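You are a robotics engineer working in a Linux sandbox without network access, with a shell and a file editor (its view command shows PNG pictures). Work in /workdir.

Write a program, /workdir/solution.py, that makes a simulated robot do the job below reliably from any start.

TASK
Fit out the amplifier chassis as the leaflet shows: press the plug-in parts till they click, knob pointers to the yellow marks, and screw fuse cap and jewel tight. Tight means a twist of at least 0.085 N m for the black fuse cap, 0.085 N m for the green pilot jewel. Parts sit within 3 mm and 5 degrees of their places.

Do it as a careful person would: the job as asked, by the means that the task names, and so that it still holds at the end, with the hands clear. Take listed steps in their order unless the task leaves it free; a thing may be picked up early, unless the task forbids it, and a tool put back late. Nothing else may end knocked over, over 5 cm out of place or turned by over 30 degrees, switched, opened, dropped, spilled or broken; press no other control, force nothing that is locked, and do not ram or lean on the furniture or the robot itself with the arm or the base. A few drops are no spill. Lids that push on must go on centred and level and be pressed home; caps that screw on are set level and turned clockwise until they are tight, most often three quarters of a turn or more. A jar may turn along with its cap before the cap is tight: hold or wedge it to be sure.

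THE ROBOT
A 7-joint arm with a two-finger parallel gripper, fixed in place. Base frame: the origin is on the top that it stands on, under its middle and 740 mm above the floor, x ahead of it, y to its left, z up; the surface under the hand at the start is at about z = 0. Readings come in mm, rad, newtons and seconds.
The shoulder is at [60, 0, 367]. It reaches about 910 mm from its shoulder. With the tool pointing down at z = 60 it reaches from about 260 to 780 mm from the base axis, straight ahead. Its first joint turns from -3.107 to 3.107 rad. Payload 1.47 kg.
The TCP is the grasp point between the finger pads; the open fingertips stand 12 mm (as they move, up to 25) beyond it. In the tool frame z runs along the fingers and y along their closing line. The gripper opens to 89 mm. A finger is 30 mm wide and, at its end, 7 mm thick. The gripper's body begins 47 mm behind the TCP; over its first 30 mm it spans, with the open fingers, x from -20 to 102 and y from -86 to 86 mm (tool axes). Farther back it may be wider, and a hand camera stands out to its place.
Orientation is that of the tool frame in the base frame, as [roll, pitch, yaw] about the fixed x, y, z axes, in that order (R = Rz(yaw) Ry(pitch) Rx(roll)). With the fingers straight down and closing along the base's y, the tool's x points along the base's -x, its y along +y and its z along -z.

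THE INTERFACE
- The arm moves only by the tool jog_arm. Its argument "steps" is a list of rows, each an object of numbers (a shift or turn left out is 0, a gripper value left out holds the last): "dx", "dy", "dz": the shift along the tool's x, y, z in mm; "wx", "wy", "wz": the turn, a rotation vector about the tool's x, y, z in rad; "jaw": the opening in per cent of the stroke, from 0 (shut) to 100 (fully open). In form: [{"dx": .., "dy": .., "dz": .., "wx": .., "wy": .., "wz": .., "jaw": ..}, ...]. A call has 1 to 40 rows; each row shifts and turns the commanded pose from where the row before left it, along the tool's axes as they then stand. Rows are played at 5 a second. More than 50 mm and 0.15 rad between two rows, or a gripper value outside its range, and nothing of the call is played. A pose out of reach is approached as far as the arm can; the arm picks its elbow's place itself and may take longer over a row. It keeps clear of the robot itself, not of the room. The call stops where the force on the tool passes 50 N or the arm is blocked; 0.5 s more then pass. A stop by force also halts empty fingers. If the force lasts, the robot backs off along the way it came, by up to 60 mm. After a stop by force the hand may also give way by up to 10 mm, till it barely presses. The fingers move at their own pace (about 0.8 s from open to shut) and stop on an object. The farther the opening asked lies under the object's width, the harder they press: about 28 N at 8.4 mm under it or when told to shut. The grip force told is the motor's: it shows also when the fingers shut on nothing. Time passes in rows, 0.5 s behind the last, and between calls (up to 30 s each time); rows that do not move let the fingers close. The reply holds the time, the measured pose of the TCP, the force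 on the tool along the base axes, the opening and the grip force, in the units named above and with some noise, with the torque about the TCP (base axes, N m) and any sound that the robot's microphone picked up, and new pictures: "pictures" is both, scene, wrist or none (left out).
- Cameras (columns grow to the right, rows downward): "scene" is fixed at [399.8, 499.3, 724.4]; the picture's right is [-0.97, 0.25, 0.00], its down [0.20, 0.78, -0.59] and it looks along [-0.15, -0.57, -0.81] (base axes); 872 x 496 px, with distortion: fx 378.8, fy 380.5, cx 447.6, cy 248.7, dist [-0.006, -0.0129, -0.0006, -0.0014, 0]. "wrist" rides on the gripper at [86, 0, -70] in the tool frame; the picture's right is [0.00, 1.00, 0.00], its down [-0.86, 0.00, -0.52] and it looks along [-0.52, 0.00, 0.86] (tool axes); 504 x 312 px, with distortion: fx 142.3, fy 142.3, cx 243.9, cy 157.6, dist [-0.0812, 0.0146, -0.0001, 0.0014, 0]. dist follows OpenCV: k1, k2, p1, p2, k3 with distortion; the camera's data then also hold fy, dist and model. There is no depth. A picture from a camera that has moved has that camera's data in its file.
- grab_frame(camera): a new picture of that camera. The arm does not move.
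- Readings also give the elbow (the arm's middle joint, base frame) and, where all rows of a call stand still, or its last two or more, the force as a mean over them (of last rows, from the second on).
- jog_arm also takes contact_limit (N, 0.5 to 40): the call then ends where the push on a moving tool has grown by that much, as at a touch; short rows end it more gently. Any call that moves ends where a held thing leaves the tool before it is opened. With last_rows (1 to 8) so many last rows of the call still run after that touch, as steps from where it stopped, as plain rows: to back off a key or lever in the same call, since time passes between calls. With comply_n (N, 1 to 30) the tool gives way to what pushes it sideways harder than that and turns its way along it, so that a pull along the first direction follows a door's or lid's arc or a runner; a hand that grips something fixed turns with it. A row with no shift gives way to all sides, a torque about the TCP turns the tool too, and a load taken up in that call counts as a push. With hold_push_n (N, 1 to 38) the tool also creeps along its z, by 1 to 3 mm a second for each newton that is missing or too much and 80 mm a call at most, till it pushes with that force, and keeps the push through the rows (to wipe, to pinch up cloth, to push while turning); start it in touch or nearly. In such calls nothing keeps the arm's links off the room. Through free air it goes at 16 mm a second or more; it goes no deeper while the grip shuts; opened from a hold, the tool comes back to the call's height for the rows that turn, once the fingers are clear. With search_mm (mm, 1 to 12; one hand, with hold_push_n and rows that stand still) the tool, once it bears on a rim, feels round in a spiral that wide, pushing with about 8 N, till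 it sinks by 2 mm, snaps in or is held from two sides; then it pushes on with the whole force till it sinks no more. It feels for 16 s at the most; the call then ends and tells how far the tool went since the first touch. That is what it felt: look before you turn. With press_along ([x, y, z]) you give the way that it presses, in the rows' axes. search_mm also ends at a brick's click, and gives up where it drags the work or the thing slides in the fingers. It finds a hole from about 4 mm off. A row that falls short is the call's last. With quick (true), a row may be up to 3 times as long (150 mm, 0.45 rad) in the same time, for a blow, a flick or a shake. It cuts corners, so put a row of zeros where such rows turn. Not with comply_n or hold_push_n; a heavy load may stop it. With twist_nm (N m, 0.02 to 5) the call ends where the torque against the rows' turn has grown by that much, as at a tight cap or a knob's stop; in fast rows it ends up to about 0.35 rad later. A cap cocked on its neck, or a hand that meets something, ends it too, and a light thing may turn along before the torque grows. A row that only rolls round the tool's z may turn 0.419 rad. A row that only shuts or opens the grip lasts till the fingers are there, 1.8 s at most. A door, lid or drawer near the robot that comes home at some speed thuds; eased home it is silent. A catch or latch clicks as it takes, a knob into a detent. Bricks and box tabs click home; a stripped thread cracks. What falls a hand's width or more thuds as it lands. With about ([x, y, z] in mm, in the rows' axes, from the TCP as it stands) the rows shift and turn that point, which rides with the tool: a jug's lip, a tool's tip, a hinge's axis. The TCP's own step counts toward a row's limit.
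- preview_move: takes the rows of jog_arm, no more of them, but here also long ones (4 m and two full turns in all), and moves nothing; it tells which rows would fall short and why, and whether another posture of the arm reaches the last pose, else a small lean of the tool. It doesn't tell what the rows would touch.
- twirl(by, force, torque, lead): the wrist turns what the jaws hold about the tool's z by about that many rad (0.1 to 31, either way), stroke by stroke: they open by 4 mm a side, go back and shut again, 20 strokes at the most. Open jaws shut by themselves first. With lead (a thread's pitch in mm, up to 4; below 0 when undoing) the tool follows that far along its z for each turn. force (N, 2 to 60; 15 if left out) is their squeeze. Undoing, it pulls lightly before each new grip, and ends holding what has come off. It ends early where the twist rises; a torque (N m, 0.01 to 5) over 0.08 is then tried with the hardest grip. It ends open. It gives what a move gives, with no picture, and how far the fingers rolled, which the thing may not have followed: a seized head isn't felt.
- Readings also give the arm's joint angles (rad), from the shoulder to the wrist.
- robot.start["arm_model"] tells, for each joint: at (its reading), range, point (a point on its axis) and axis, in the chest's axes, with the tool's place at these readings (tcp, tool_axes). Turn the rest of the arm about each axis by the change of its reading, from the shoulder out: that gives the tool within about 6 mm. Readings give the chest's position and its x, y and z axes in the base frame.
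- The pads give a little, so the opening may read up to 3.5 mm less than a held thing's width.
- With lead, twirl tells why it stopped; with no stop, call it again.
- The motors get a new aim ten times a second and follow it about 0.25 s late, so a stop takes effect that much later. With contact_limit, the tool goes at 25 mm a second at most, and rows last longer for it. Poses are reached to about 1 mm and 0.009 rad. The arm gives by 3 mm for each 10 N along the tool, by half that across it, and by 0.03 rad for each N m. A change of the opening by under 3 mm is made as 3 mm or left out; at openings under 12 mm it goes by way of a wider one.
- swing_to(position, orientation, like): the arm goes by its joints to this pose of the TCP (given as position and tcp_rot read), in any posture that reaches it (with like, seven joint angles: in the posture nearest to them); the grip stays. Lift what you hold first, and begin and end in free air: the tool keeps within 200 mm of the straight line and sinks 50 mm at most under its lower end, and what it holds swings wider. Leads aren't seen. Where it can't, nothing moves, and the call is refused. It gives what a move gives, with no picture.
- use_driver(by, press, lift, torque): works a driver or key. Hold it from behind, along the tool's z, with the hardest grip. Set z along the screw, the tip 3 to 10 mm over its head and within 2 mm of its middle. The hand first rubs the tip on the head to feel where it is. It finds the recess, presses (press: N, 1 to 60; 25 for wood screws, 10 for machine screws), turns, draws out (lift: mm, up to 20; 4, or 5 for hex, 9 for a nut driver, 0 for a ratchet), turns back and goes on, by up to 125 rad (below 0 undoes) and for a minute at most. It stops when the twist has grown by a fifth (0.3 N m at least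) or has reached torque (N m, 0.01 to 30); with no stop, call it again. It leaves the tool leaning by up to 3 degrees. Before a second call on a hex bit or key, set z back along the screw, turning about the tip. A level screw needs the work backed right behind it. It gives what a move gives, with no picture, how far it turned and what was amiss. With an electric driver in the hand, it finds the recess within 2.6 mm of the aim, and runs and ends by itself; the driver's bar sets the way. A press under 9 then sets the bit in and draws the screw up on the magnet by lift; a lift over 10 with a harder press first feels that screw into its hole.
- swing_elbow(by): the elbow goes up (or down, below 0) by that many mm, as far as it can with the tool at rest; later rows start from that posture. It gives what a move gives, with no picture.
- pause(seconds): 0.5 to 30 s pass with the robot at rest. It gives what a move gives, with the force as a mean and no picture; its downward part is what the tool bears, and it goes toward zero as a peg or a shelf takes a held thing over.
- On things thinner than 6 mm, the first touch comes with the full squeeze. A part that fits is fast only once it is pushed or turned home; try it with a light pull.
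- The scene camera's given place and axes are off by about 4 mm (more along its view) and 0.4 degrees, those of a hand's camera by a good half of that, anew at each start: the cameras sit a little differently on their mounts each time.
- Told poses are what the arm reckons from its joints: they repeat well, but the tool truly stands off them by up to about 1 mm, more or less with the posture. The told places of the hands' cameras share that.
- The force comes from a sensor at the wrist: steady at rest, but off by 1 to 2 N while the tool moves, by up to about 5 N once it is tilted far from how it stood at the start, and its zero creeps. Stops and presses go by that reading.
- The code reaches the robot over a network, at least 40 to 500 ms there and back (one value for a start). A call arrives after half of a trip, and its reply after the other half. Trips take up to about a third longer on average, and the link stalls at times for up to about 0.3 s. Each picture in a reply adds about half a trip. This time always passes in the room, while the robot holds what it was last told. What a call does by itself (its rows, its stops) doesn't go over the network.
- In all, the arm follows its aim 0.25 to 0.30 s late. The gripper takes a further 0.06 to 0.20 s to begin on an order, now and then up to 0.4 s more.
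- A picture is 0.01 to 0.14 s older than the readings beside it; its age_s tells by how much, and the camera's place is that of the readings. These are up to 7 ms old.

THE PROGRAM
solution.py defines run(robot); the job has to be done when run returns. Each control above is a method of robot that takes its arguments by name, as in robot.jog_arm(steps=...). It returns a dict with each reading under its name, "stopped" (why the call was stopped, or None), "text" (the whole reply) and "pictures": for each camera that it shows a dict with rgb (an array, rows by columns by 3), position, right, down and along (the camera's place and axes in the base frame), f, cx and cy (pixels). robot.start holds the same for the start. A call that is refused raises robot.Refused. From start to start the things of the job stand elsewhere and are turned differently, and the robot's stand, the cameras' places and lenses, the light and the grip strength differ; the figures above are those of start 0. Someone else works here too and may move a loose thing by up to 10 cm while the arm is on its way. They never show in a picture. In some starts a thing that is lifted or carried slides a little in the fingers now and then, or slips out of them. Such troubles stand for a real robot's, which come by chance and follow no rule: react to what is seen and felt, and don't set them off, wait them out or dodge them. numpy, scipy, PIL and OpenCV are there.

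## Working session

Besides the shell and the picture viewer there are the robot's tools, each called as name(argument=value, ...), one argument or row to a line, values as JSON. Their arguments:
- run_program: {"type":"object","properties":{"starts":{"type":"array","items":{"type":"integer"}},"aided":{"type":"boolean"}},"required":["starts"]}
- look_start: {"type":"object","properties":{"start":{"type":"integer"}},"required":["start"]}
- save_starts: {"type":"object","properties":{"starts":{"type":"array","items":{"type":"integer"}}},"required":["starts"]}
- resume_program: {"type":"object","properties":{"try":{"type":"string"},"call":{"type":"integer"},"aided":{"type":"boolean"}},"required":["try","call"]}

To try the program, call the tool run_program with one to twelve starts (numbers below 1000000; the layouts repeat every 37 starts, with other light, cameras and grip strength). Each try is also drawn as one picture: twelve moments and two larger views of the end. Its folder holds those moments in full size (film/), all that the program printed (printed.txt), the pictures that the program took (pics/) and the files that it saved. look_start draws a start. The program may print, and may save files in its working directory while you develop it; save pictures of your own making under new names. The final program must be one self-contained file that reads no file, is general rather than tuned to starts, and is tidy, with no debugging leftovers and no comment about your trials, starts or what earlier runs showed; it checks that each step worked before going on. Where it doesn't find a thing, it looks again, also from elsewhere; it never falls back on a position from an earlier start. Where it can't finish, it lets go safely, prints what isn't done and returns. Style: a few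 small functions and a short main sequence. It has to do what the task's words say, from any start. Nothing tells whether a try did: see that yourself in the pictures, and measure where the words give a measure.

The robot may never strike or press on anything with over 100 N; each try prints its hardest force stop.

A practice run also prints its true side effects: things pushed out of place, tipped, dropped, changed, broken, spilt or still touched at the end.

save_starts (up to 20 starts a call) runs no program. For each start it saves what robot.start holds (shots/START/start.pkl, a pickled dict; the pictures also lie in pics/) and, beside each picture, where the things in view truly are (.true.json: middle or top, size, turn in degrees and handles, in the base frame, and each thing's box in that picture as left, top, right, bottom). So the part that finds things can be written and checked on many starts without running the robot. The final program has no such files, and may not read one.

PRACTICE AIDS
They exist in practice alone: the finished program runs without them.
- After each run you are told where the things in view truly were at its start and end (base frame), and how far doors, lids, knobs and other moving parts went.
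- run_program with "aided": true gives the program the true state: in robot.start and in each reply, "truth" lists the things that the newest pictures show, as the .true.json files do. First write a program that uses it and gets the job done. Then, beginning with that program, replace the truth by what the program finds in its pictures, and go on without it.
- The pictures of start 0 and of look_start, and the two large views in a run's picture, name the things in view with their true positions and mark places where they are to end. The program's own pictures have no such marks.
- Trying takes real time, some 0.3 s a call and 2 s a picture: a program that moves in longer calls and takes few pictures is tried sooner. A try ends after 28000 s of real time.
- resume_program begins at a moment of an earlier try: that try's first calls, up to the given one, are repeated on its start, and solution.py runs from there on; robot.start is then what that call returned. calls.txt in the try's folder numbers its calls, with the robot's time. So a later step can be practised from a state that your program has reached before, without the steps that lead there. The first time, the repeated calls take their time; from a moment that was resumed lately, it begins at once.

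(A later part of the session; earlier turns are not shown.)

```bash
cd /workdir && cat src/j_job.py
```

```text
# ---------------------------------------------------------------- the work

TIGHT, ATTEMPTS = 0.085, 10
SILENT = CAPACITOR, CARTRIDGE


class Seat:
    """Where a part belongs, and how far its fitting has come."""

    def __init__(self, kind, socket, home, entered, push):
        self.kind, self.socket, self.home, self.play, self.push = kind, socket, home, entered - home, push
        self.pinned, self.part, self.clicked = push > 20, None, False


class Job:
    def __init__(self, robot):
        self.arm = Arm(robot)
        self.scene = Scene(self.arm)
        self.seats = [Seat(kind, socket, *heights) for kind, sockets, *heights in LEAFLET for socket in sockets]
        self.failures, self.taken, self.way_out, self.sight, self.suspect = 0, None, None, None, None

    def whim(self):
        """A chance amount that makes the plans differ after failures."""
        return CHANCE.uniform(0, 0.7 * self.failures)

    def survey(self):
        self.arm.bumped = False
        self.scene.survey([seat.kind for seat in self.seats if not seat.part])

    def foot(self, seat):
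        return self.scene.bench.chassis.at(*seat.socket, seat.home)

    # ---- taking and putting down

    def come_over(self, hold, p, R, q=None, **options):
        """Brings the hand right above a pose."""
        solids = self.scene.solids()
        q = hold.reach(self.arm, p, R, solids)[0] if q is None else q
        if q is None or not self.arm.swing(q, solids + [AIRSPACE]):
            raise Trouble("there is no free way for the arm")
        self.way_out = hold, p, R
        self.arm.go(hold.descent(p)[1], R, **options)
        self.arm.tare()

    def come_away(self):
        """Lifts the hand straight up, and back to where it came from."""
        arm, (hold, p, _) = self.arm, self.way_out
        top, above, _ = hold.descent(p)
        arm.ease()
        if arm.p[2] < above[2] - 3:
            arm.go(vec(*arm.p[:2], above[2]), step=6, tolerance=20)
        arm.go(top, tolerance=np.inf)
        self.way_out = None
        if arm.p[2] < top[2] - 30:
            arm.retreat()

    def touch_down(self, p, R):
        """Lowers the hand gently until it touches. Gives how far over p that was."""
        self.arm.line(p - 4 * UP, R, step=1.5, contact_limit=2.5)
        return self.arm.p[2] - p[2]

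    def take(self, part, hold, p, R):
        arm = self.arm
        arm.jaws(hold.opening)
        self.come_over(hold, p, R)
        self.sight, self.suspect = self.scene.snap(), part
        if not self.scene.shows(self.sight, part):
            raise Trouble(f"the {part.kind.name} has moved")
        arm.line(p + 18 * UP, R, step=5, rest=1, contact_limit=5)
        if not arm.reply["stopped"]:
            arm.line(p, R, step=2, contact_limit=5)
        if arm.p[2] > p[2] + 2.5:
            raise Trouble(f"the fingers met something at the {part.kind.name}")
        arm.jaws(0)
        if not max(hold.width - 9, 2.5) < arm.opening < hold.width + 4:
            raise Trouble(f"the fingers didn't get the {part.kind.name}")
        hold = Hold(**vars(hold) | {"p": hold.p + hold.R @ ((arm.p - p) @ R * (1, 0, 1))})
        self.scene.loose.remove(part)
        self.taken, arm.load, self.suspect = (part, hold, arm.p, R), hold.load(), None
        self.come_away()

    def release(self):
        self.arm.jaws(self.way_out[0].opening)

    def let_go(self):
        self.arm.ease()
        self.taken, self.arm.load = None, NOTHING
        self.release()

    def put(self, part, hold, p, R, anyhow=False):
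        """Puts the held part down, where it will rest as given."""
        self.come_over(hold, p, R, contact_limit=8)
        if self.scene.bench.level(part.middle) > part.at(0)[2] + 4 and part.axis[2] > 0.99:
            self.enter(p, R, 4)
        elif self.touch_down(p, R) > 14 and not anyhow:
            self.scene.stale = True
            raise Trouble("something is in the way on the table")
        self.let_go()
        self.scene.loose.append(part)
        self.come_away()

    def reject(self, why):
        """Stands the held part in the open, where it settles and can be taken afresh."""
        (part, hold, *_), solids = self.taken, self.scene.solids()
        self.come_away()
        for goal, *put in itertools.islice(set_downs(self.arm, hold, self.scene.bench.free_spots(part.middle, solids), solids), 1):
            self.put(goal, hold, *put)
        raise Trouble(f"the {part.kind.name} {why}")

    def move(self, part):
        """Puts a part down in the open, upright if that is safe. Tells whether there was a way."""
        solids = self.scene.solids(part)
        spots = self.scene.bench.free_spots(part.middle, solids)
        spots = sorted(spots, key=lambda spot: self.whim())
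        plan = plan_move(self.arm, part, 0, spots, solids, self.whim)
        if plan[0] > 4:
            detour = plan_move(self.arm, part, part.kind.tilt, spots, solids, self.whim)
            plan = detour if detour[0] + 1 < plan[0] else plan
        if plan[0] == np.inf and part.axis[2] < -0.7:
            plan = plan_move(self.arm, part, np.pi, spots, solids, self.whim)
        if plan[0] == np.inf:
            return None
        _, hold, take, put, goal = plan
        self.take(part, hold, *take)
        self.put(goal, hold, *put)
        return goal

    def fetch(self, seat):
        """Takes a part for the seat from above, standing one up first if need be. One that is found in the socket
        is left there. What lies on the chassis goes first."""
        scene = self.scene
        if not any(part.kind is seat.kind for part in scene.loose):
            self.survey()
        choice = [part for part in scene.loose if part.kind is seat.kind]
        if not choice:
            raise Trouble(f"no {seat.kind.name} is to be seen")
        part = max(choice, key=lambda part: min(part.sureness, 0.3) * 4 + part.axis[2] + 2 * self.whim()
                   + 20 * (scene.bench.level(part.middle) > 30 and part.sureness > SURE))
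        for _ in range(5):
            part = scene.examine(part)
            if norm(part.at(0) - self.foot(seat)) < 6:
                scene.loose.remove(part)
                return self.seated(seat, False)
            if part.axis[2] > 0.97 and (plan := plan_fit(self.arm, part, self.foot(seat), scene.solids(part), self.whim)):
                return self.take(part, plan[0], *plan[1])
            part = self.move(part) or self.make_room(part)
        raise Trouble(f"the {seat.kind.name} can't be taken so that it would fit")

    def make_room(self, part):
        """Moves the nearest neighbour of a part that can't be taken."""
        gaps = [(clearance(other.balls(), part.solids(), 99), other) for other in self.scene.loose if other is not part]
        for gap, other in sorted(gaps, key=lambda pair: pair[0]):
            if gap < 70 and self.move(self.scene.examine(other)):
                return min(self.scene.loose, key=lambda known: norm(known.middle - part.middle) + 99 * (known.kind is not part.kind))
        self.scene.stale = True
        raise Trouble(f"the hand can't get at the {part.kind.name}")

    # ---- at the sockets

    def come_to_socket(self, seat, hold, p, R, q=None):
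        """Brings the hand above a pose at a socket. Gives by how much a picture from there shifts the socket."""
        self.come_over(hold, p, R, q)
        self.sight = self.scene.snap()
        chassis, marks = fit_chassis([self.sight], self.scene.bench.chassis)
        shift = chassis.at(*seat.socket, seat.home) - self.foot(seat)
        shift *= marks > max(4, 1.5 * norm(shift))
        self.arm.go(hold.descent(p + shift)[1], R)
        return shift

    def held_sideways(self):
        """Whether something keeps the held part from moving to either side, once it is lifted off what it stands on."""
        arm = self.arm
        arm.ease()
        arm.line(arm.p + 2.2 * UP, rest=1)
        start = arm.p
        ends = [arm.line(start + 4 * side * arm.R[:, 1], step=0.6, contact_limit=3.5) for side in (1, -1)]
        if held := all(end["stopped"] for end in ends):
            arm.line(np.mean([end["position"] for end in ends], 0) - 2 * UP, step=1)
        return held

    def slip_in(self, R):
        """Pushes on pins that touch their socket's mouth, giving way to the sides. Tells whether they sank."""
        arm, start = self.arm, self.arm.p
        for force in 5, 8, 11, 14:
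            if not arm.clicked:
                arm.bear(force, arm.p, R)
        return arm.clicked or arm.p[2] < start[2] - 1

    def enter(self, p, R, play, pinned=False):
        """Lowers the held part toward p, feeling for the hole if it stops over that by more than play. Tells whether
        it went in. A part that has slid in the fingers stops higher, but its hole holds it."""
        arm, arm.clicked = self.arm, False
        for tries, offset in enumerate([0 * UP, *2.2 * heading(CHANCE.uniform(0, 7) + vec(0, 2, 1, 3) * np.pi / 2)]):
            if tries:
                if arm.line(vec(*arm.p[:2], max(arm.p[2] + 6, p[2] + 22)), R, step=2, contact_limit=6)["stopped"]:
                    return True
                arm.go(vec(*(p + offset)[:2], arm.p[2]))
            touch = self.touch_down(p + offset, R)
            if pinned and self.slip_in(R):
                return True
            if touch > play:
                arm.jog([{}] * 8, search_mm=3, **arm.pushing(11))
            if arm.clicked or arm.p[2] < p[2] + play and norm((arm.p - p)[:2]) < 5 or self.held_sideways():
                return True
        return False

    def bear_down(self, most, p, R):
        """Pushes harder and harder over a pose, until there is a click."""
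        arm = self.arm
        for _ in range(12):
            if arm.clicked or arm.force[2] > most - 2:
                break
            arm.bear(min(arm.force[2] + 7, most), p, R)

    def turns_for(self, seat):
        """The turns about its axis in which the held part may be set in. A knob is kept off its mark,
        where it might click before it is turned true."""
        part, hold, _, R = self.taken
        if seat.kind is not KNOB:
            return turn(2, ROLLS)
        at_mark = rotvec(R @ hold.R.T)[2] + self.scene.pointer(self.sight, part.at(KNOB.length))
        return turn(2, ROLLS[np.abs(wrap(ROLLS - at_mark)) > 0.55])

    def insert(self, seat):
        """Sets the held part into its socket, pushes it as far as the fingers can, and lets go."""
        arm, hold, axes = self.arm, self.taken[1], self.turns_for(seat)
        ways = placements(arm, hold, self.foot(seat), axes, self.scene.solids())
        if not ways:
            raise Trouble("the hand can't get at the socket")
        p, R = hold.on(self.foot(seat), axes[min(ways[:4], key=lambda i: self.whim())])
        if not self.enter(p + self.come_to_socket(seat, hold, p, R), R, seat.play, seat.pinned):
            self.reject("doesn't enter its socket")
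        self.bear_down(seat.push, arm.p, R)
        if seat.pinned and not arm.clicked and arm.p[2] > p[2] + seat.play:
            self.reject("has jammed on its socket")
        self.let_go()
        self.seated(seat, arm.clicked)
        self.come_away()

    def seated(self, seat, clicked):
        seat.part, seat.clicked = Part(seat.kind, self.foot(seat) + UP * seat.kind.length / 2), clicked
        self.scene.fitted.append(seat.part)

    def unseat(self, seat):
        self.scene.fitted.remove(seat.part)
        seat.part, seat.clicked = None, False

    def missing(self, seat):
        self.unseat(seat)
        self.scene.stale = True
        raise Trouble(f"the {seat.kind.name} is not in its socket")

    def pull(self, seat, force):
        """Pulls at a part in its socket with this force. One that comes out is rejected."""
        arm, part, stroke = self.arm, seat.part, self.come_to_turn(seat, 0.1)
        self.grip(seat, stroke)
        self.scene.stale |= force > 20
        if arm.line(arm.p + UP * (5 + force / 2), step=0.3 + force / 40, contact_limit=force)["stopped"]:
            self.let_go()
            return self.come_away()
        self.unseat(seat)
        self.taken, arm.load = (part, *self.way_out), self.way_out[0].load()
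        self.reject("didn't sit right")

    def feel_top(self, seat):
        """Sets the shut fingertips lightly on a part in its socket. Gives the tool's pose for when it is home."""
        hold, q, p, R, _ = plan_stroke(self.arm, seat.kind, self.foot(seat), 0, self.scene.solids(seat.part), self.whim)
        height = (seat.kind.corners @ vec(1, np.tan(angle_between(R[:, 2], -UP)))).max()
        p = self.foot(seat) + UP * height - fingertip(0) * R[:, 2]
        self.arm.jaws(0)
        self.come_over(hold, p, R, q)
        if self.touch_down(p, R) < -2.5:
            self.missing(seat)
        self.arm.bear(4, p, R)
        return p, R

    def press(self, seat):
        """Presses a part home, no harder than it takes to click, and feels that it is down. If no click is heard,
        a pull tells whether it is fast."""
        arm, arm.clicked = self.arm, False
        p, R = self.feel_top(seat)
        arm.clicked |= seat.clicked and arm.p[2] < p[2] + 2.5
        if arm.p[2] < p[2] + seat.play:
            self.bear_down(15 if seat.kind in SILENT else min(47 + self.failures, 49), p, R)
        seat.clicked, down = arm.clicked, arm.p[2] < p[2] + (2.5 if arm.clicked else 1.5)
        self.come_away()
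        if not (down and (seat.clicked or seat.kind in SILENT)):
            self.pull(seat, 3 if down else 40)

    def come_to_turn(self, seat, angle):
        """Brings the open fingers down round a part in its socket. Gives the stroke by which they can turn it:
        the tool's pose at the beginning, the centre, and as much of the angle as there is room for."""
        hold, q, p, R, angle = plan_stroke(self.arm, seat.kind, self.foot(seat), angle, self.scene.solids(seat.part), self.whim)
        self.arm.jaws(hold.opening)
        shift = self.come_to_socket(seat, hold, p, R, q)
        self.arm.line(p + shift, R, step=4, contact_limit=5)
        if norm(self.arm.p - p - shift) > 3:
            raise Trouble(f"the fingers met something at the {seat.kind.name}")
        return SimpleNamespace(p=p + shift, R=R, centre=self.foot(seat) + shift, angle=angle)

    def grip(self, seat, stroke, turned=0.0):
        """Turns the open fingers so far into a stroke and takes hold of the part in its socket."""
        arm, spin = self.arm, turn(2, turned)
        if abs(back := rotvec(spin @ stroke.R @ arm.R.T)[2]) > 0.1:
            arm.roll(back, stroke.centre, 0.14)
        arm.go(stroke.centre + spin @ (stroke.p - stroke.centre), spin @ stroke.R)
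        arm.tare()
        arm.jaws(0)
        if abs(arm.opening - self.way_out[0].width) > 4:
            self.missing(seat)

    def tighten(self, stroke):
        """Turns the held cap on by small steps. Tells whether it came to resist with more than the twist asked for."""
        twists = [0, 0]
        for step in range(int(min(abs(stroke.angle), 0.8) / 0.02)):
            self.arm.roll(-0.02, stroke.centre, 0.02, rest=2)
            twists.append(self.arm.twist(stroke.centre))
            if np.mean(twists[-3:]) > TIGHT + 0.04:
                return True
            if step > 8 and np.mean(twists[-8:]) < 0.025:
                break
        return False

    def screw(self, seat):
        """Screws a cap on, stroke by stroke, until it is tight, and checks that it is down."""
        arm, stroke, tight, turned = self.arm, self.come_to_turn(seat, -2.0), False, 0
        while not tight and turned < 11 * np.pi:
            self.grip(seat, stroke)
            resists = arm.roll(stroke.angle, stroke.centre, 0.08, twist_nm=0.07, **arm.pushing(4))["stopped"]
            turned += max(norm(rotvec(arm.R @ stroke.R.T)), 0.3)
            if resists:
                self.release()
                self.grip(seat, stroke)
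                tight = self.tighten(stroke)
            self.release()
        self.come_away()
        p, _ = self.feel_top(seat)
        down = arm.p[2] < p[2] + 3
        self.come_away()
        if not (tight and down):
            self.pull(seat, 8)
            raise Trouble(f"the {seat.kind.name} isn't screwed down")

    def read_knob(self, seat, stroke):
        """The angle that a knob under the open fingers is short of its mark. It is read from as low as the other parts
        let it show, and if it is small, from higher up as well."""
        arm, scene, top = self.arm, self.scene, stroke.centre + UP * (KNOB.length + 1.5)
        others = [solid for part in scene.fitted if part is not seat.part for solid in part.solids()]
        way = np.linspace(0, 1, 20)[:, None]
        for _ in range(5):
            sight = np.c_[top + way * (arm.p + arm.R @ scene.camera_p - top), 11 * (1 - way)]
            if clearance(sight, others) < 0:
                arm.go(arm.p + 15 * UP)
        angle = scene.pointer(scene.snap(), top)
        if abs(angle) > 0.15:
            return angle
        arm.go(arm.p + 15 * UP)
        return angle + wrap(scene.pointer(scene.snap(), top) - angle) / 2

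    def align(self, seat):
        """Turns a knob until its pointer is at the mark. One that has clicked doesn't turn, so it may have to come off."""
        arm, stroke = self.arm, self.come_to_turn(seat, 2.0)
        arm.clicked = seat.clicked
        for _ in range(6 + int(4 / stroke.angle)):
            angle, seat.clicked = self.read_knob(seat, stroke), arm.clicked
            if abs(angle) < np.radians(3.5 if seat.clicked else 1.5):
                return self.come_away()
            if seat.clicked:
                break
            angle, turned = np.clip(angle, -stroke.angle, stroke.angle), rotvec(arm.R @ stroke.R.T)[2]
            self.grip(seat, stroke, np.clip(turned, max(-angle, 0), stroke.angle - max(angle, 0)))
            arm.roll(angle, stroke.centre, 0.12, rest=2, twist_nm=0.12)
            self.release()
        self.come_away()
        self.pull(seat, 40)
        raise Trouble("the knob is stuck off its mark")

    # ---- the steps

    def recover(self):
        """After trouble: gets the hand clear and empty, putting a held part back where it was."""
        arm = self.arm
        arm.ease()
        if self.taken and arm.jog([{}] * 3)["opening"] < 2.5:
            self.taken, arm.load, self.scene.stale = None, NOTHING, True
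        if self.way_out:
            if not self.taken and arm.opening > 2.5:
                self.let_go()
            self.come_away()
        if self.taken:
            self.put(*self.taken, anyhow=True)

    def fit(self, seat):
        """One step of the leaflet, tried again after trouble. Tells whether it is done."""
        for self.failures in range(ATTEMPTS):
            try:
                self.recover()
                if self.scene.stale or self.arm.bumped or self.failures % 4 == 3:
                    self.survey()
                if self.suspect in self.scene.loose:
                    part, self.suspect = self.suspect, None
                    self.scene.examine(part)
                if not seat.part:
                    self.fetch(seat)
                if self.taken:
                    self.insert(seat)
                if seat.kind is KNOB:
                    self.align(seat)
                (self.screw if seat.kind in (FUSE_CAP, JEWEL) else self.press)(seat)
                return True
            except Trouble as trouble:
                print(f"Trouble with the {seat.kind.name}: {trouble}.")
        return False


def run(robot):
    job = Job(robot)
    left = list(itertools.dropwhile(job.fit, job.seats))
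    try:
        job.recover()
    except Trouble as trouble:
        print(f"The hand could not be cleared: {trouble}.")
    print("Not done: " + ", ".join(seat.kind.name for seat in left) if left else "The chassis is fitted out.")
```

```bash
cd /workdir && cat src/i_shop.py src/d_chassis.py src/f_bench.py
```

```text
# ---------------------------------------------------------------- knowing where things are

AIRSPACE = Box((0, 0, 55), (2000, 2000, 55))
DOUBTFUL, SURE = 0.08, 0.22


def patch_round(centre, radius):
    points = grid(*[np.arange(-radius, radius + 1, 5)] * 2, [0])
    return centre * (1, 1, 0) + points[norm(points) <= radius]


class Scene:
    """What is known of the table, and the looking that keeps it true."""

    def __init__(self, arm):
        self.arm, self.mount = arm, np.zeros(6)
        self.first = View(arm.robot.start["pictures"]["wrist"])
        self.camera_p, self.camera_R = (self.first.told_p - arm.p) @ arm.R, arm.R.T @ self.first.told_R
        self.mask(self.first)
        self.bench, self.loose, self.fitted = None, [], []
        self.stale, self.vain_views, self.stray = True, [], 0

    def solids(self, *but):
        parts = [part for part in self.loose + self.fitted if part not in but]
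        return self.bench.solids + self.bench.sockets + STAND + [solid for part in parts for solid in part.solids()]

    def mask(self, view):
        arm = self.arm
        view.hide(carried(np.r_[hand_balls(arm.opening), arm.load], arm.p, arm.R))
        view.clear[int(view.project(arm.p + arm.R @ vec(31, 0, -48))[1]):] = 0
        for solid in STAND:
            view.clear[view.outline(solid.hull(), 2)] = 0
        return view

    def snap(self):
        return self.mask(View(self.arm.robot.grab_frame(camera="wrist")["pictures"]["wrist"], self.mount))

    def look(self, sights, solids, facing=None):
        """A view from the first of the sights (camera's place, target) that the arm can get to, or None.
        facing is about the way in which the top of the picture has to point."""
        arm = self.arm
        for camera, target in sights:
            R = frame(target - camera, heading(ROLLS[::2])) @ turn(1, np.radians(16))
            p = camera - R @ self.camera_p
            free = (hand_clearance(arm.opening, p, R, solids) > 8) & (R[:, 2, 2] < -0.2)
            free &= facing is None or R[:, :, 0] @ facing > 0.75
            ways = [arm.posture_for([pose], solids, arm.opening) for pose in zip(p[free], R[free])]
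            for q, cost in sorted(ways, key=lambda way: way[1])[:2]:
                if q is not None and arm.swing(q, solids):
                    return self.snap()
        return None

    def look_down(self, camera, target, solids, facing=None):
        """A view from this place or, failing that, from one beside it."""
        offsets = grid([0, -70, 70, -140, 140], [0, -70, 70, -140, 140], [0])
        return self.look([(camera + offset, target) for offset in sorted(offsets, key=norm)[:21]], solids, facing)

    def chassis_guesses(self):
        """Yields rough places of the chassis, the known one first, each with the views that gave it."""
        if self.bench:
            yield self.bench.chassis, []
        high = [self.first]
        for x, y in (330, 80), (330, -200), (250, 330), (450, 50):
            high += filter(None, [self.look_down(vec(x, y, 430), vec(x + 5, y, 0), [AIRSPACE])])
            if chassis := rough_chassis(high):
                yield chassis, high[1:]

    def find_chassis(self):
        """The chassis' place, the views that gave it and what to keep clear of.
        The views also tell how the camera sits on its mount."""
        for chassis, views in self.chassis_guesses():
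            solids = [AIRSPACE, chassis.box((0, 330, 140), (260, 160, 140)),
                      chassis.box((0, 0, 0), (190, 100, 155 if self.fitted else 130))]
            views += filter(None, [self.look_down(chassis.at(x, 0, 260 if self.fitted else 235), chassis.at(0.9 * x, 0, DECK),
                                                  solids, chassis.R @ heading(np.radians(facing)))
                                   for x, facing in ((-110, 90), (-70, -90), (40, 0), (90, 90))])
            chassis, marks = fit_chassis(views, chassis, (9, 4, 2.5), calibrate=not self.bench)
            if marks > (8 if self.bench else 15):
                self.mount = views[0].mount
                return chassis, views, solids
        raise Trouble("the chassis is not to be found")

    def survey(self, kinds):
        """Looks over the whole table for the bench and for loose parts of these kinds, each time from other places."""
        self.arm.jaws(FULL_OPENING)
        chassis, views, solids = self.find_chassis()
        for side, (x, y) in itertools.product((1, -1), ((130, 140), (300, 160), (460, 140), (460, -90), (340, 10), (230, -110))):
            x, y = vec(x, y) + CHANCE.uniform(-self.stray, self.stray, 2)
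            target = chassis.at(side * (51 + 0.85 * x), 3 + 0.85 * y, 0)
            views += filter(None, [self.look_down(chassis.at(side * x, y, 240), target, solids)])
        self.stray = 35
        before, self.bench, self.stale = self.bench, Bench(views, chassis), False
        for part in self.fitted:
            part.middle = chassis.put(before.chassis.take(part.middle))
        search = Search(views + self.vain_views[-8:], self.bench, self.fitted)
        area = chassis.put(grid(np.arange(-620, 620, 5), np.arange(-280, 300, 5), [0]))
        self.loose = [part for kind in KINDS if kind in kinds
                      for part in search.find(kind, kinds.count(kind), area) if part.sureness > 0]

    def close_views(self, part):
        """Two views of a part from opposite sides: from its ends if it lies."""
        lying, solids, views = abs(part.axis[2]) < 0.8, self.solids(part), []
        outward = part.axis if lying else part.middle - SHOULDER
        azimuth = np.arctan2(outward[1], outward[0]) + (0 if lying else np.pi / 2) + CHANCE.uniform(-0.2, 0.2)
        swerve, rise, distance = grid(np.radians([0, 25, -25, 50, -50, 80, -80]), np.radians([48, 62, 78]), [165, 215]).T
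        order = np.argsort(np.abs(swerve) + rise + distance / 120)
        for side in (0, np.pi):
            sights = np.cos(rise)[:, None] * heading(azimuth + side + swerve) + np.outer(np.sin(rise), UP)
            rays = part.middle + sights[:, None] * np.arange(15, 160, 8.0)[:, None]
            seen = clearance(np.dstack([rays, 0 * rays[..., 0]]), solids) > 4
            cameras = part.middle + sights * distance[:, None]
            views += filter(None, [self.look([(cameras[i], part.middle) for i in sorted(order, key=lambda i: not seen[i])],
                                             solids + [AIRSPACE])])
        return views

    def examine(self, guess):
        """Looks closely at a loose part and its neighbours. Gives the part as it is now, which may be elsewhere."""
        self.arm.jaws(FULL_OPENING)
        for _ in range(3):
            views = self.close_views(guess)
            if not views:
                raise Trouble(f"the camera can't get at the {guess.kind.name}")
            self.loose.remove(guess)
            search = Search(views, self.bench, self.fitted + self.loose)
            found = search.find(guess.kind, 1, patch_round(guess.middle, 25))
            if not found or found[0].sureness < SURE:
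                search = Search(views, self.bench, self.fitted + self.loose)
                found = search.find(guess.kind, 1, patch_round(guess.middle, 140))
            if not found or found[0].sureness < DOUBTFUL:
                self.stale, self.vain_views = True, self.vain_views + views
                raise Trouble(f"the {guess.kind.name} is not where it was seen")
            part = found[0]
            steady = norm(part.middle - guess.middle) < 20 and abs(part.axis @ guess.axis) > 0.7
            self.loose.append(guess := part)
            if steady:
                self.vain_views = []
                self.refresh_neighbours(part, views)
                return part
        raise Trouble(f"the {guess.kind.name} can't be made out")

    def refresh_neighbours(self, part, views):
        for i, other in enumerate(self.loose):
            if other is not part and clearance(other.balls(), part.solids(), 99) < 40:
                search = Search(views, self.bench, [known for known in self.fitted + self.loose if known is not other])
                found = search.find(other.kind, 1, patch_round(other.middle, 15))
                if found and found[0].sureness > SURE:
                    self.loose[i] = found[0]

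    def shows(self, view, part):
        """Whether a picture agrees with a part's place, as far as it shows it."""
        return Search([view], self.bench).rate(Part(part.kind, part.middle, part.axis)).sureness > -0.25

    def pointer(self, view, top):
        """The angle by which the knob with this top has to turn to point at its mark."""
        light = view.rgb.sum(-1, dtype=np.float32)

        def darkness(lines):
            along, across = heading(lines[..., 0]), heading(lines[..., 0] + np.pi / 2)
            points = (top + lines[..., 1:] * across)[..., None, :] + np.linspace(1.2, 9.3, 17)[:, None] * along[..., None, :]
            left, line, right = (view.pick(light, points + offset * across[..., None, :]) for offset in (-1.7, 0, 1.7))
            return (1 - line / np.maximum(np.minimum(left, right), 1)).clip(-0.2).mean(-1) * (1 - 0.02 * lines[..., 1] ** 2)

        lines = grid(np.radians(np.arange(0, 360, 3)), np.arange(-2.5, 2.6, 0.25))
        best, contrast = climb(darkness, lines[[darkness(lines).argmax()]], vec(0.04, 0.2))
        if contrast[0] < 0.1:
            raise Trouble("the knob's pointer doesn't show")
        return wrap(self.bench.chassis.pose[2] + np.pi / 2 - best[0, 0])

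# ---------------------------------------------------------------- the chassis

DECK = 52.0
PREAMPS = [(-155, -2), (-100, -2), (-45, -2)]
OUTPUTS, RECTIFIER = [(-68, 65), (-3, 65)], (64, 65)
CLAMPS, LINK = [(22, -4), (87, -4)], (152, -10)
SHAFTS, PILOT, FUSE = [(-155, -70), (-100, -70), (-45, -70), (10, -70)], (85, -70), (152, -70)


def ring(inner, outer):
    return lambda x, y: np.abs(np.hypot(x, y) - (inner + outer) / 2) < (outer - inner) / 2, outer + 3, outer + 3


def word(width):
    return lambda x, y: (np.abs(x) < width / 2) & (np.abs(y) < 2.25), width / 2 + 3, 5.25


ARROW = lambda x, y: (y < 3) & (np.abs(x) < (y + 6) / 2), 7.5, 7.5
MARKS = ([(vec(x, y, DECK + 7.3), ring(6.5, 13)) for x, y in PREAMPS]
         + [(vec(x, y, DECK + 12.6), ring(10, 17.5)) for x, y in OUTPUTS]
         + [(vec(x, y, DECK + 14), ring(15.7, 18.5)) for x, y in CLAMPS]
         + [(vec(x, y + 22.05, DECK), ARROW) for x, y in SHAFTS]
         + [(vec(x - 0.55, y - below, DECK), word(width)) for (x, y), below, width in zip(
             PREAMPS + OUTPUTS + [RECTIFIER, LINK] + SHAFTS + [PILOT, FUSE],
             [22.9] * 3 + [24.95] * 3 + [21.3] + [21.05] * 6, (27, 27, 27, 26, 26, 31, 14, 17, 19, 28, 29, 18, 17))])


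def rough_chassis(views):
    """The chassis' place from pictures taken high above it, or None. Its back is toward the leaflet."""
    cells = sheet(np.arange(-500, 900, 4.0), np.arange(-800, 800, 4.0), DECK)
    deck = cv2.morphologyEx(np.uint8(overhead(views, DECK_TOP, cells) > 0.5), cv2.MORPH_OPEN, disc(2))
    deck = cv2.morphologyEx(cv2.morphologyEx(deck, cv2.MORPH_CLOSE, disc(3)), cv2.MORPH_OPEN, disc(4))
    count, labels, stats, _ = cv2.connectedComponentsWithStats(deck)
    if count < 2:
        return None
    middle, size, angle = cv2.minAreaRect(np.float32(cells[labels == 1 + stats[1:, 4].argmax(), :2]))
    if np.abs(np.sort(size) - (200, 380)).max() > 35:
        return None
    places = [Place(*middle, np.radians(angle + 90 * (size[1] > size[0]) + flip)) for flip in (0, 180)]
    behind = grid(np.arange(-200, 200, 20), np.arange(230, 330, 20), [DECK])
    return max(places, key=lambda place: overhead(views, PRINT, place.put(behind)).mean())


def sight_mark(view, place, mark, reach):
    """The pixel at which a mark shows within reach mm of where it is expected, or None."""
    (centre, (inside, half_x, half_y)), n = mark, int(2 * reach)
    xs, ys = (np.arange(-int(2 * half) - n, int(2 * half) + n + 1) / 2 for half in (half_x, half_y))
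    pixels = view.project(place.put(centre + sheet(xs, ys, 0)))
    blur = 0.8 / min(norm(pixels[0, 1] - pixels[0, 0]), norm(pixels[1, 0] - pixels[0, 0]))
    if blur > 3.6 or sample(view.clear, pixels[n:-n, n:-n]).min() < 1:
        return None
    pattern = cv2.GaussianBlur(inside(*np.meshgrid(xs, ys)).astype(np.float32), (0, 0), blur)[n:-n, n:-n]
    match = cv2.matchTemplate(sample(view.rgb[..., 0].astype(np.float32), pixels), pattern, cv2.TM_CCOEFF_NORMED)
    row, column = np.unravel_index(match.argmax(), match.shape)
    if not (0 < row < 2 * n and 0 < column < 2 * n and match.max() > 0.78):
        return None
    peak = [i - n + (a - c) / (a - 2 * b + c) / 2
            for i, (a, b, c) in ((column, match[row, column - 1:column + 2]), (row, match[row - 1:row + 2, column]))]
    return view.project(place.put(centre + vec(*peak, 0) / 2))


def fit_chassis(views, place, reaches=(4, 2.5), calibrate=False):
    """The chassis' place from its marks, with the camera's mount if asked, and the number of marks that agree."""
    guess, mount, start = place.pose, views[0].mount, place.pose
    for reach in reaches:
        sights = [[(mark[0], pixel) for mark in MARKS
                   if (pixel := sight_mark(view, Place(*guess), mark, reach)) is not None] for view in views]
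        if sum(map(len, sights)) < 3:
            return place, 0

        def misses(x):
            for view in views:
                view.remount(x[3:] if calibrate else mount)
            miss = [view.project(Place(*x[:3]).put(np.array([s[0] for s in seen]))) - [s[1] for s in seen]
                    for view, seen in zip(views, sights) if seen]
            return np.r_[(x[:3] - start) * (0.01, 0.01, 3), x[3:] * vec(0.1, 0.1, 0.1, 50, 50, 50)[:len(x) - 3],
                         np.concatenate(miss).ravel()]

        fit = least_squares(misses, np.r_[guess, views[0].mount] if calibrate else guess, loss="cauchy", f_scale=0.5,
                            x_scale="jac")
        guess, miss = fit.x[:3], misses(fit.x)[len(fit.x):].reshape(-1, 2)
    return Place(*guess), int((norm(miss) < 0.8).sum())

# ---------------------------------------------------------------- the bench round the chassis

BLOCK_TOP, BLOCK_HALF = 18.0, vec(85, 125)
HOLES = [[(PREAMP_VALVE, x, 28, 7.5) for x in (-57, 0, 57)],
         [(OUTPUT_VALVE, -57, 92, 11), (OUTPUT_VALVE, 0, 92, 11), (RECTIFIER_VALVE, 57, 92, 11),
          (LINK_PLUG, -57, -33, 7.5), (CARTRIDGE, -57, -93, 4), (BULB, 0, -93, 5.3)]]


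class Heap:
    """A crumpled cloth, given by a mask of its footprint over a grid of 4 mm from corner."""

    def __init__(self, mask, place, corner):
        self.place, self.corner = place, corner
        self.map = 4 * (cv2.distanceTransform(1 - mask, cv2.DIST_L2, 5) - cv2.distanceTransform(mask, cv2.DIST_L2, 5))
        cells = place.put(np.c_[12 * np.argwhere(mask[::3, ::3])[:, ::-1] + corner, np.full(mask[::3, ::3].sum(), 18)])
        self.balls = np.c_[cells, np.full(len(cells), 9)]
        self.centre, self.half = cells.mean(0), np.ptp(cells, axis=0) * 0.7 + 80 * UP

    def distance(self, points):
        cells = np.clip((self.place.take(points)[..., :2] - self.corner) / 4, 0, vec(*self.map.shape[::-1]) - 1)
        return np.maximum(sample(self.map, cells) + np.maximum(points[..., 2] - 30, 0) / 2, points[..., 2] - 105)


def fit_border(image, axes, corner, start, half, edges):
    """The place of a rectangle that is lighter than its surroundings in a map with 2 mm cells from corner.
    edges are the outward directions of its sides, each as often as it counts."""
    t = np.linspace(-0.97, 0.97, 40)[:, None]
    rim = np.concatenate([(edge + t * vec(-edge[1], edge[0])) * half for edge in vec(*edges)])
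    outward = np.repeat(vec(*edges), len(t), 0)

    def contrast(poses, reach):
        R = turn(2, poses[..., 2])[..., :2, :2]
        values = [sample(image, (poses[..., None, :2] + (rim + k * outward) @ np.swapaxes(R, -1, -2) - corner) / 2)
                  for k in np.linspace(-reach, reach, 6)]
        return np.tanh(sum(values[:3]) - sum(values[3:])).mean(-1)

    poses = vec(*start, 0) + grid([-20, 20], [-60, -20, 20, 60], [0])
    for reach in (25, 8, 3):
        poses, scores = climb(lambda x: contrast(x, reach), poses, vec(0.6, 0.6, 0.003) * reach)
    if scores.max() < 0.15:
        raise Trouble("the things round the chassis can't be made out")
    x, y, yaw = poses[scores.argmax()]
    return Place(*axes.at(x, y, 0)[:2], axes.pose[2] + yaw)


def leaflet_solids(front):
    """The tent-shaped leaflet whose front edge lies along the x of this place."""
    lean = turn(0, np.radians(-29))
    return [Box(front.put(lean @ vec(0, 6, 152)), (218, 8, 155), front.R @ lean), front.box((0, 150, 55), (218, 88, 55))]


class Bench:
    """What stands on the table besides the parts: the chassis, two blocks, the leaflet and cloths."""

    def __init__(self, views, chassis):
        self.chassis, corner = chassis, vec(-680, -300)
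        points = chassis.put(sheet(np.arange(corner[0], 680, 2), np.arange(corner[1], 460, 2), BLOCK_TOP))
        faces = overhead(views, BLOCK_FACE, points)
        self.blocks = [fit_border(faces, chassis, corner, (x, 20), BLOCK_HALF, [(1, 0), (-1, 0), (0, 1), (0, -1)])
                       for x in (-310, 310)]
        front = fit_border(overhead(views, PRINT, points), chassis, corner, (0, 195), vec(216, 8), [(1, 0), (-1, 0)] + [(0, -1)] * 6)
        self.leaflet = leaflet_solids(Place(*front.at(0, -17, 0)[:2], front.pose[2]))
        self.body = [chassis.box((0, 0, DECK / 2), (190, 100, DECK / 2)), chassis.box((-151, 65, 74), (28, 29, 24)),
                     chassis.box((148, 65, 77), (35, 31, 25))]
        points = points[::2, ::2]
        apart = clearance(np.dstack([points, 0 * points[..., 0]])[..., None, :], self.leaflet + self.body + STAND) > 5
        mask = cv2.morphologyEx(np.uint8(apart & (overhead(views, CLOTH, points) > 0.3)), cv2.MORPH_OPEN, disc(2))
        count, labels, stats, _ = cv2.connectedComponentsWithStats(mask)
        self.cloths = [Heap(cv2.morphologyEx(cv2.dilate(np.uint8(labels == i), disc(2)), cv2.MORPH_CLOSE, disc(8)), chassis, corner)
                       for i in range(1, count) if stats[i, 4] > 400]
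        self.slabs = [block.box((0, 0, BLOCK_TOP / 2), (*BLOCK_HALF, BLOCK_TOP / 2)) for block in self.blocks]
        self.holes = [(kind, block.at(x, y, BLOCK_TOP), radius)
                      for block, holes in zip(self.blocks, HOLES) for kind, x, y, radius in holes]
        self.holes += [(kind, chassis.at(*socket, home + 1.5 + kind.sunk), 0) for kind, sockets, home, *_ in LEAFLET for socket in sockets]
        self.sockets = [Cylinder(chassis.at(x, y, DECK), UP, height, radius) for places, height, radius in (
            (PREAMPS + [LINK], 8, 13), (OUTPUTS + [RECTIFIER], 13, 18), (CLAMPS, 14, 19), (SHAFTS, 17, 5),
            ([PILOT], 11, 11), ([FUSE], 18, 9)) for x, y in places]
        self.solids = self.body + self.slabs + self.leaflet + self.cloths
        self.ground = np.zeros((1000, 1000), np.float32)
        for solid in self.slabs + self.body + self.sockets:
            rim = solid.hull() - 1.5 * np.sign((solid.hull() - solid.centre) @ chassis.R) @ chassis.R.T
            corners = cv2.convexHull(np.int32(8 * (rim[:, :2] + 1000)))
            cv2.fillConvexPoly(self.ground, corners, solid.hull()[:, 2].max(), cv2.LINE_8, 4)

    def level(self, points):
        """The height of what lies under the points: table, block or chassis."""
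        return sample(self.ground, (points[..., :2] + 1000) / 2)

    def headroom(self, view):
        """For each pixel, 255 less the height under which the bench's fittings or the hand hide things."""
        image = np.full_like(view.clear, 255)
        for solid in sorted(self.slabs + self.body + self.sockets, key=lambda solid: solid.hull()[:, 2].max()):
            hull = solid.hull()
            image[view.outline(hull[hull[:, 2] > hull[:, 2].max() - 0.1])] = 255 - hull[:, 2].max()
        return image * view.clear

    def free_spots(self, near, solids):
        """Places on the table with room for a part and the hand, the best first."""
        spots = self.chassis.put(grid(np.arange(-500, 501, 20), np.arange(-190, 171, 20), [0]))
        room = clearance(np.c_[spots + 10 * UP, np.zeros(len(spots))][:, None], solids + STAND, 90)
        merit = room - 0.04 * norm(spots - near) - 0.2 * np.abs(norm(spots - SHOULDER * (1, 1, 0)) - 480)
        return spots[room > 52][thinned(spots[room > 52], merit[room > 52], 50, 8)]
```

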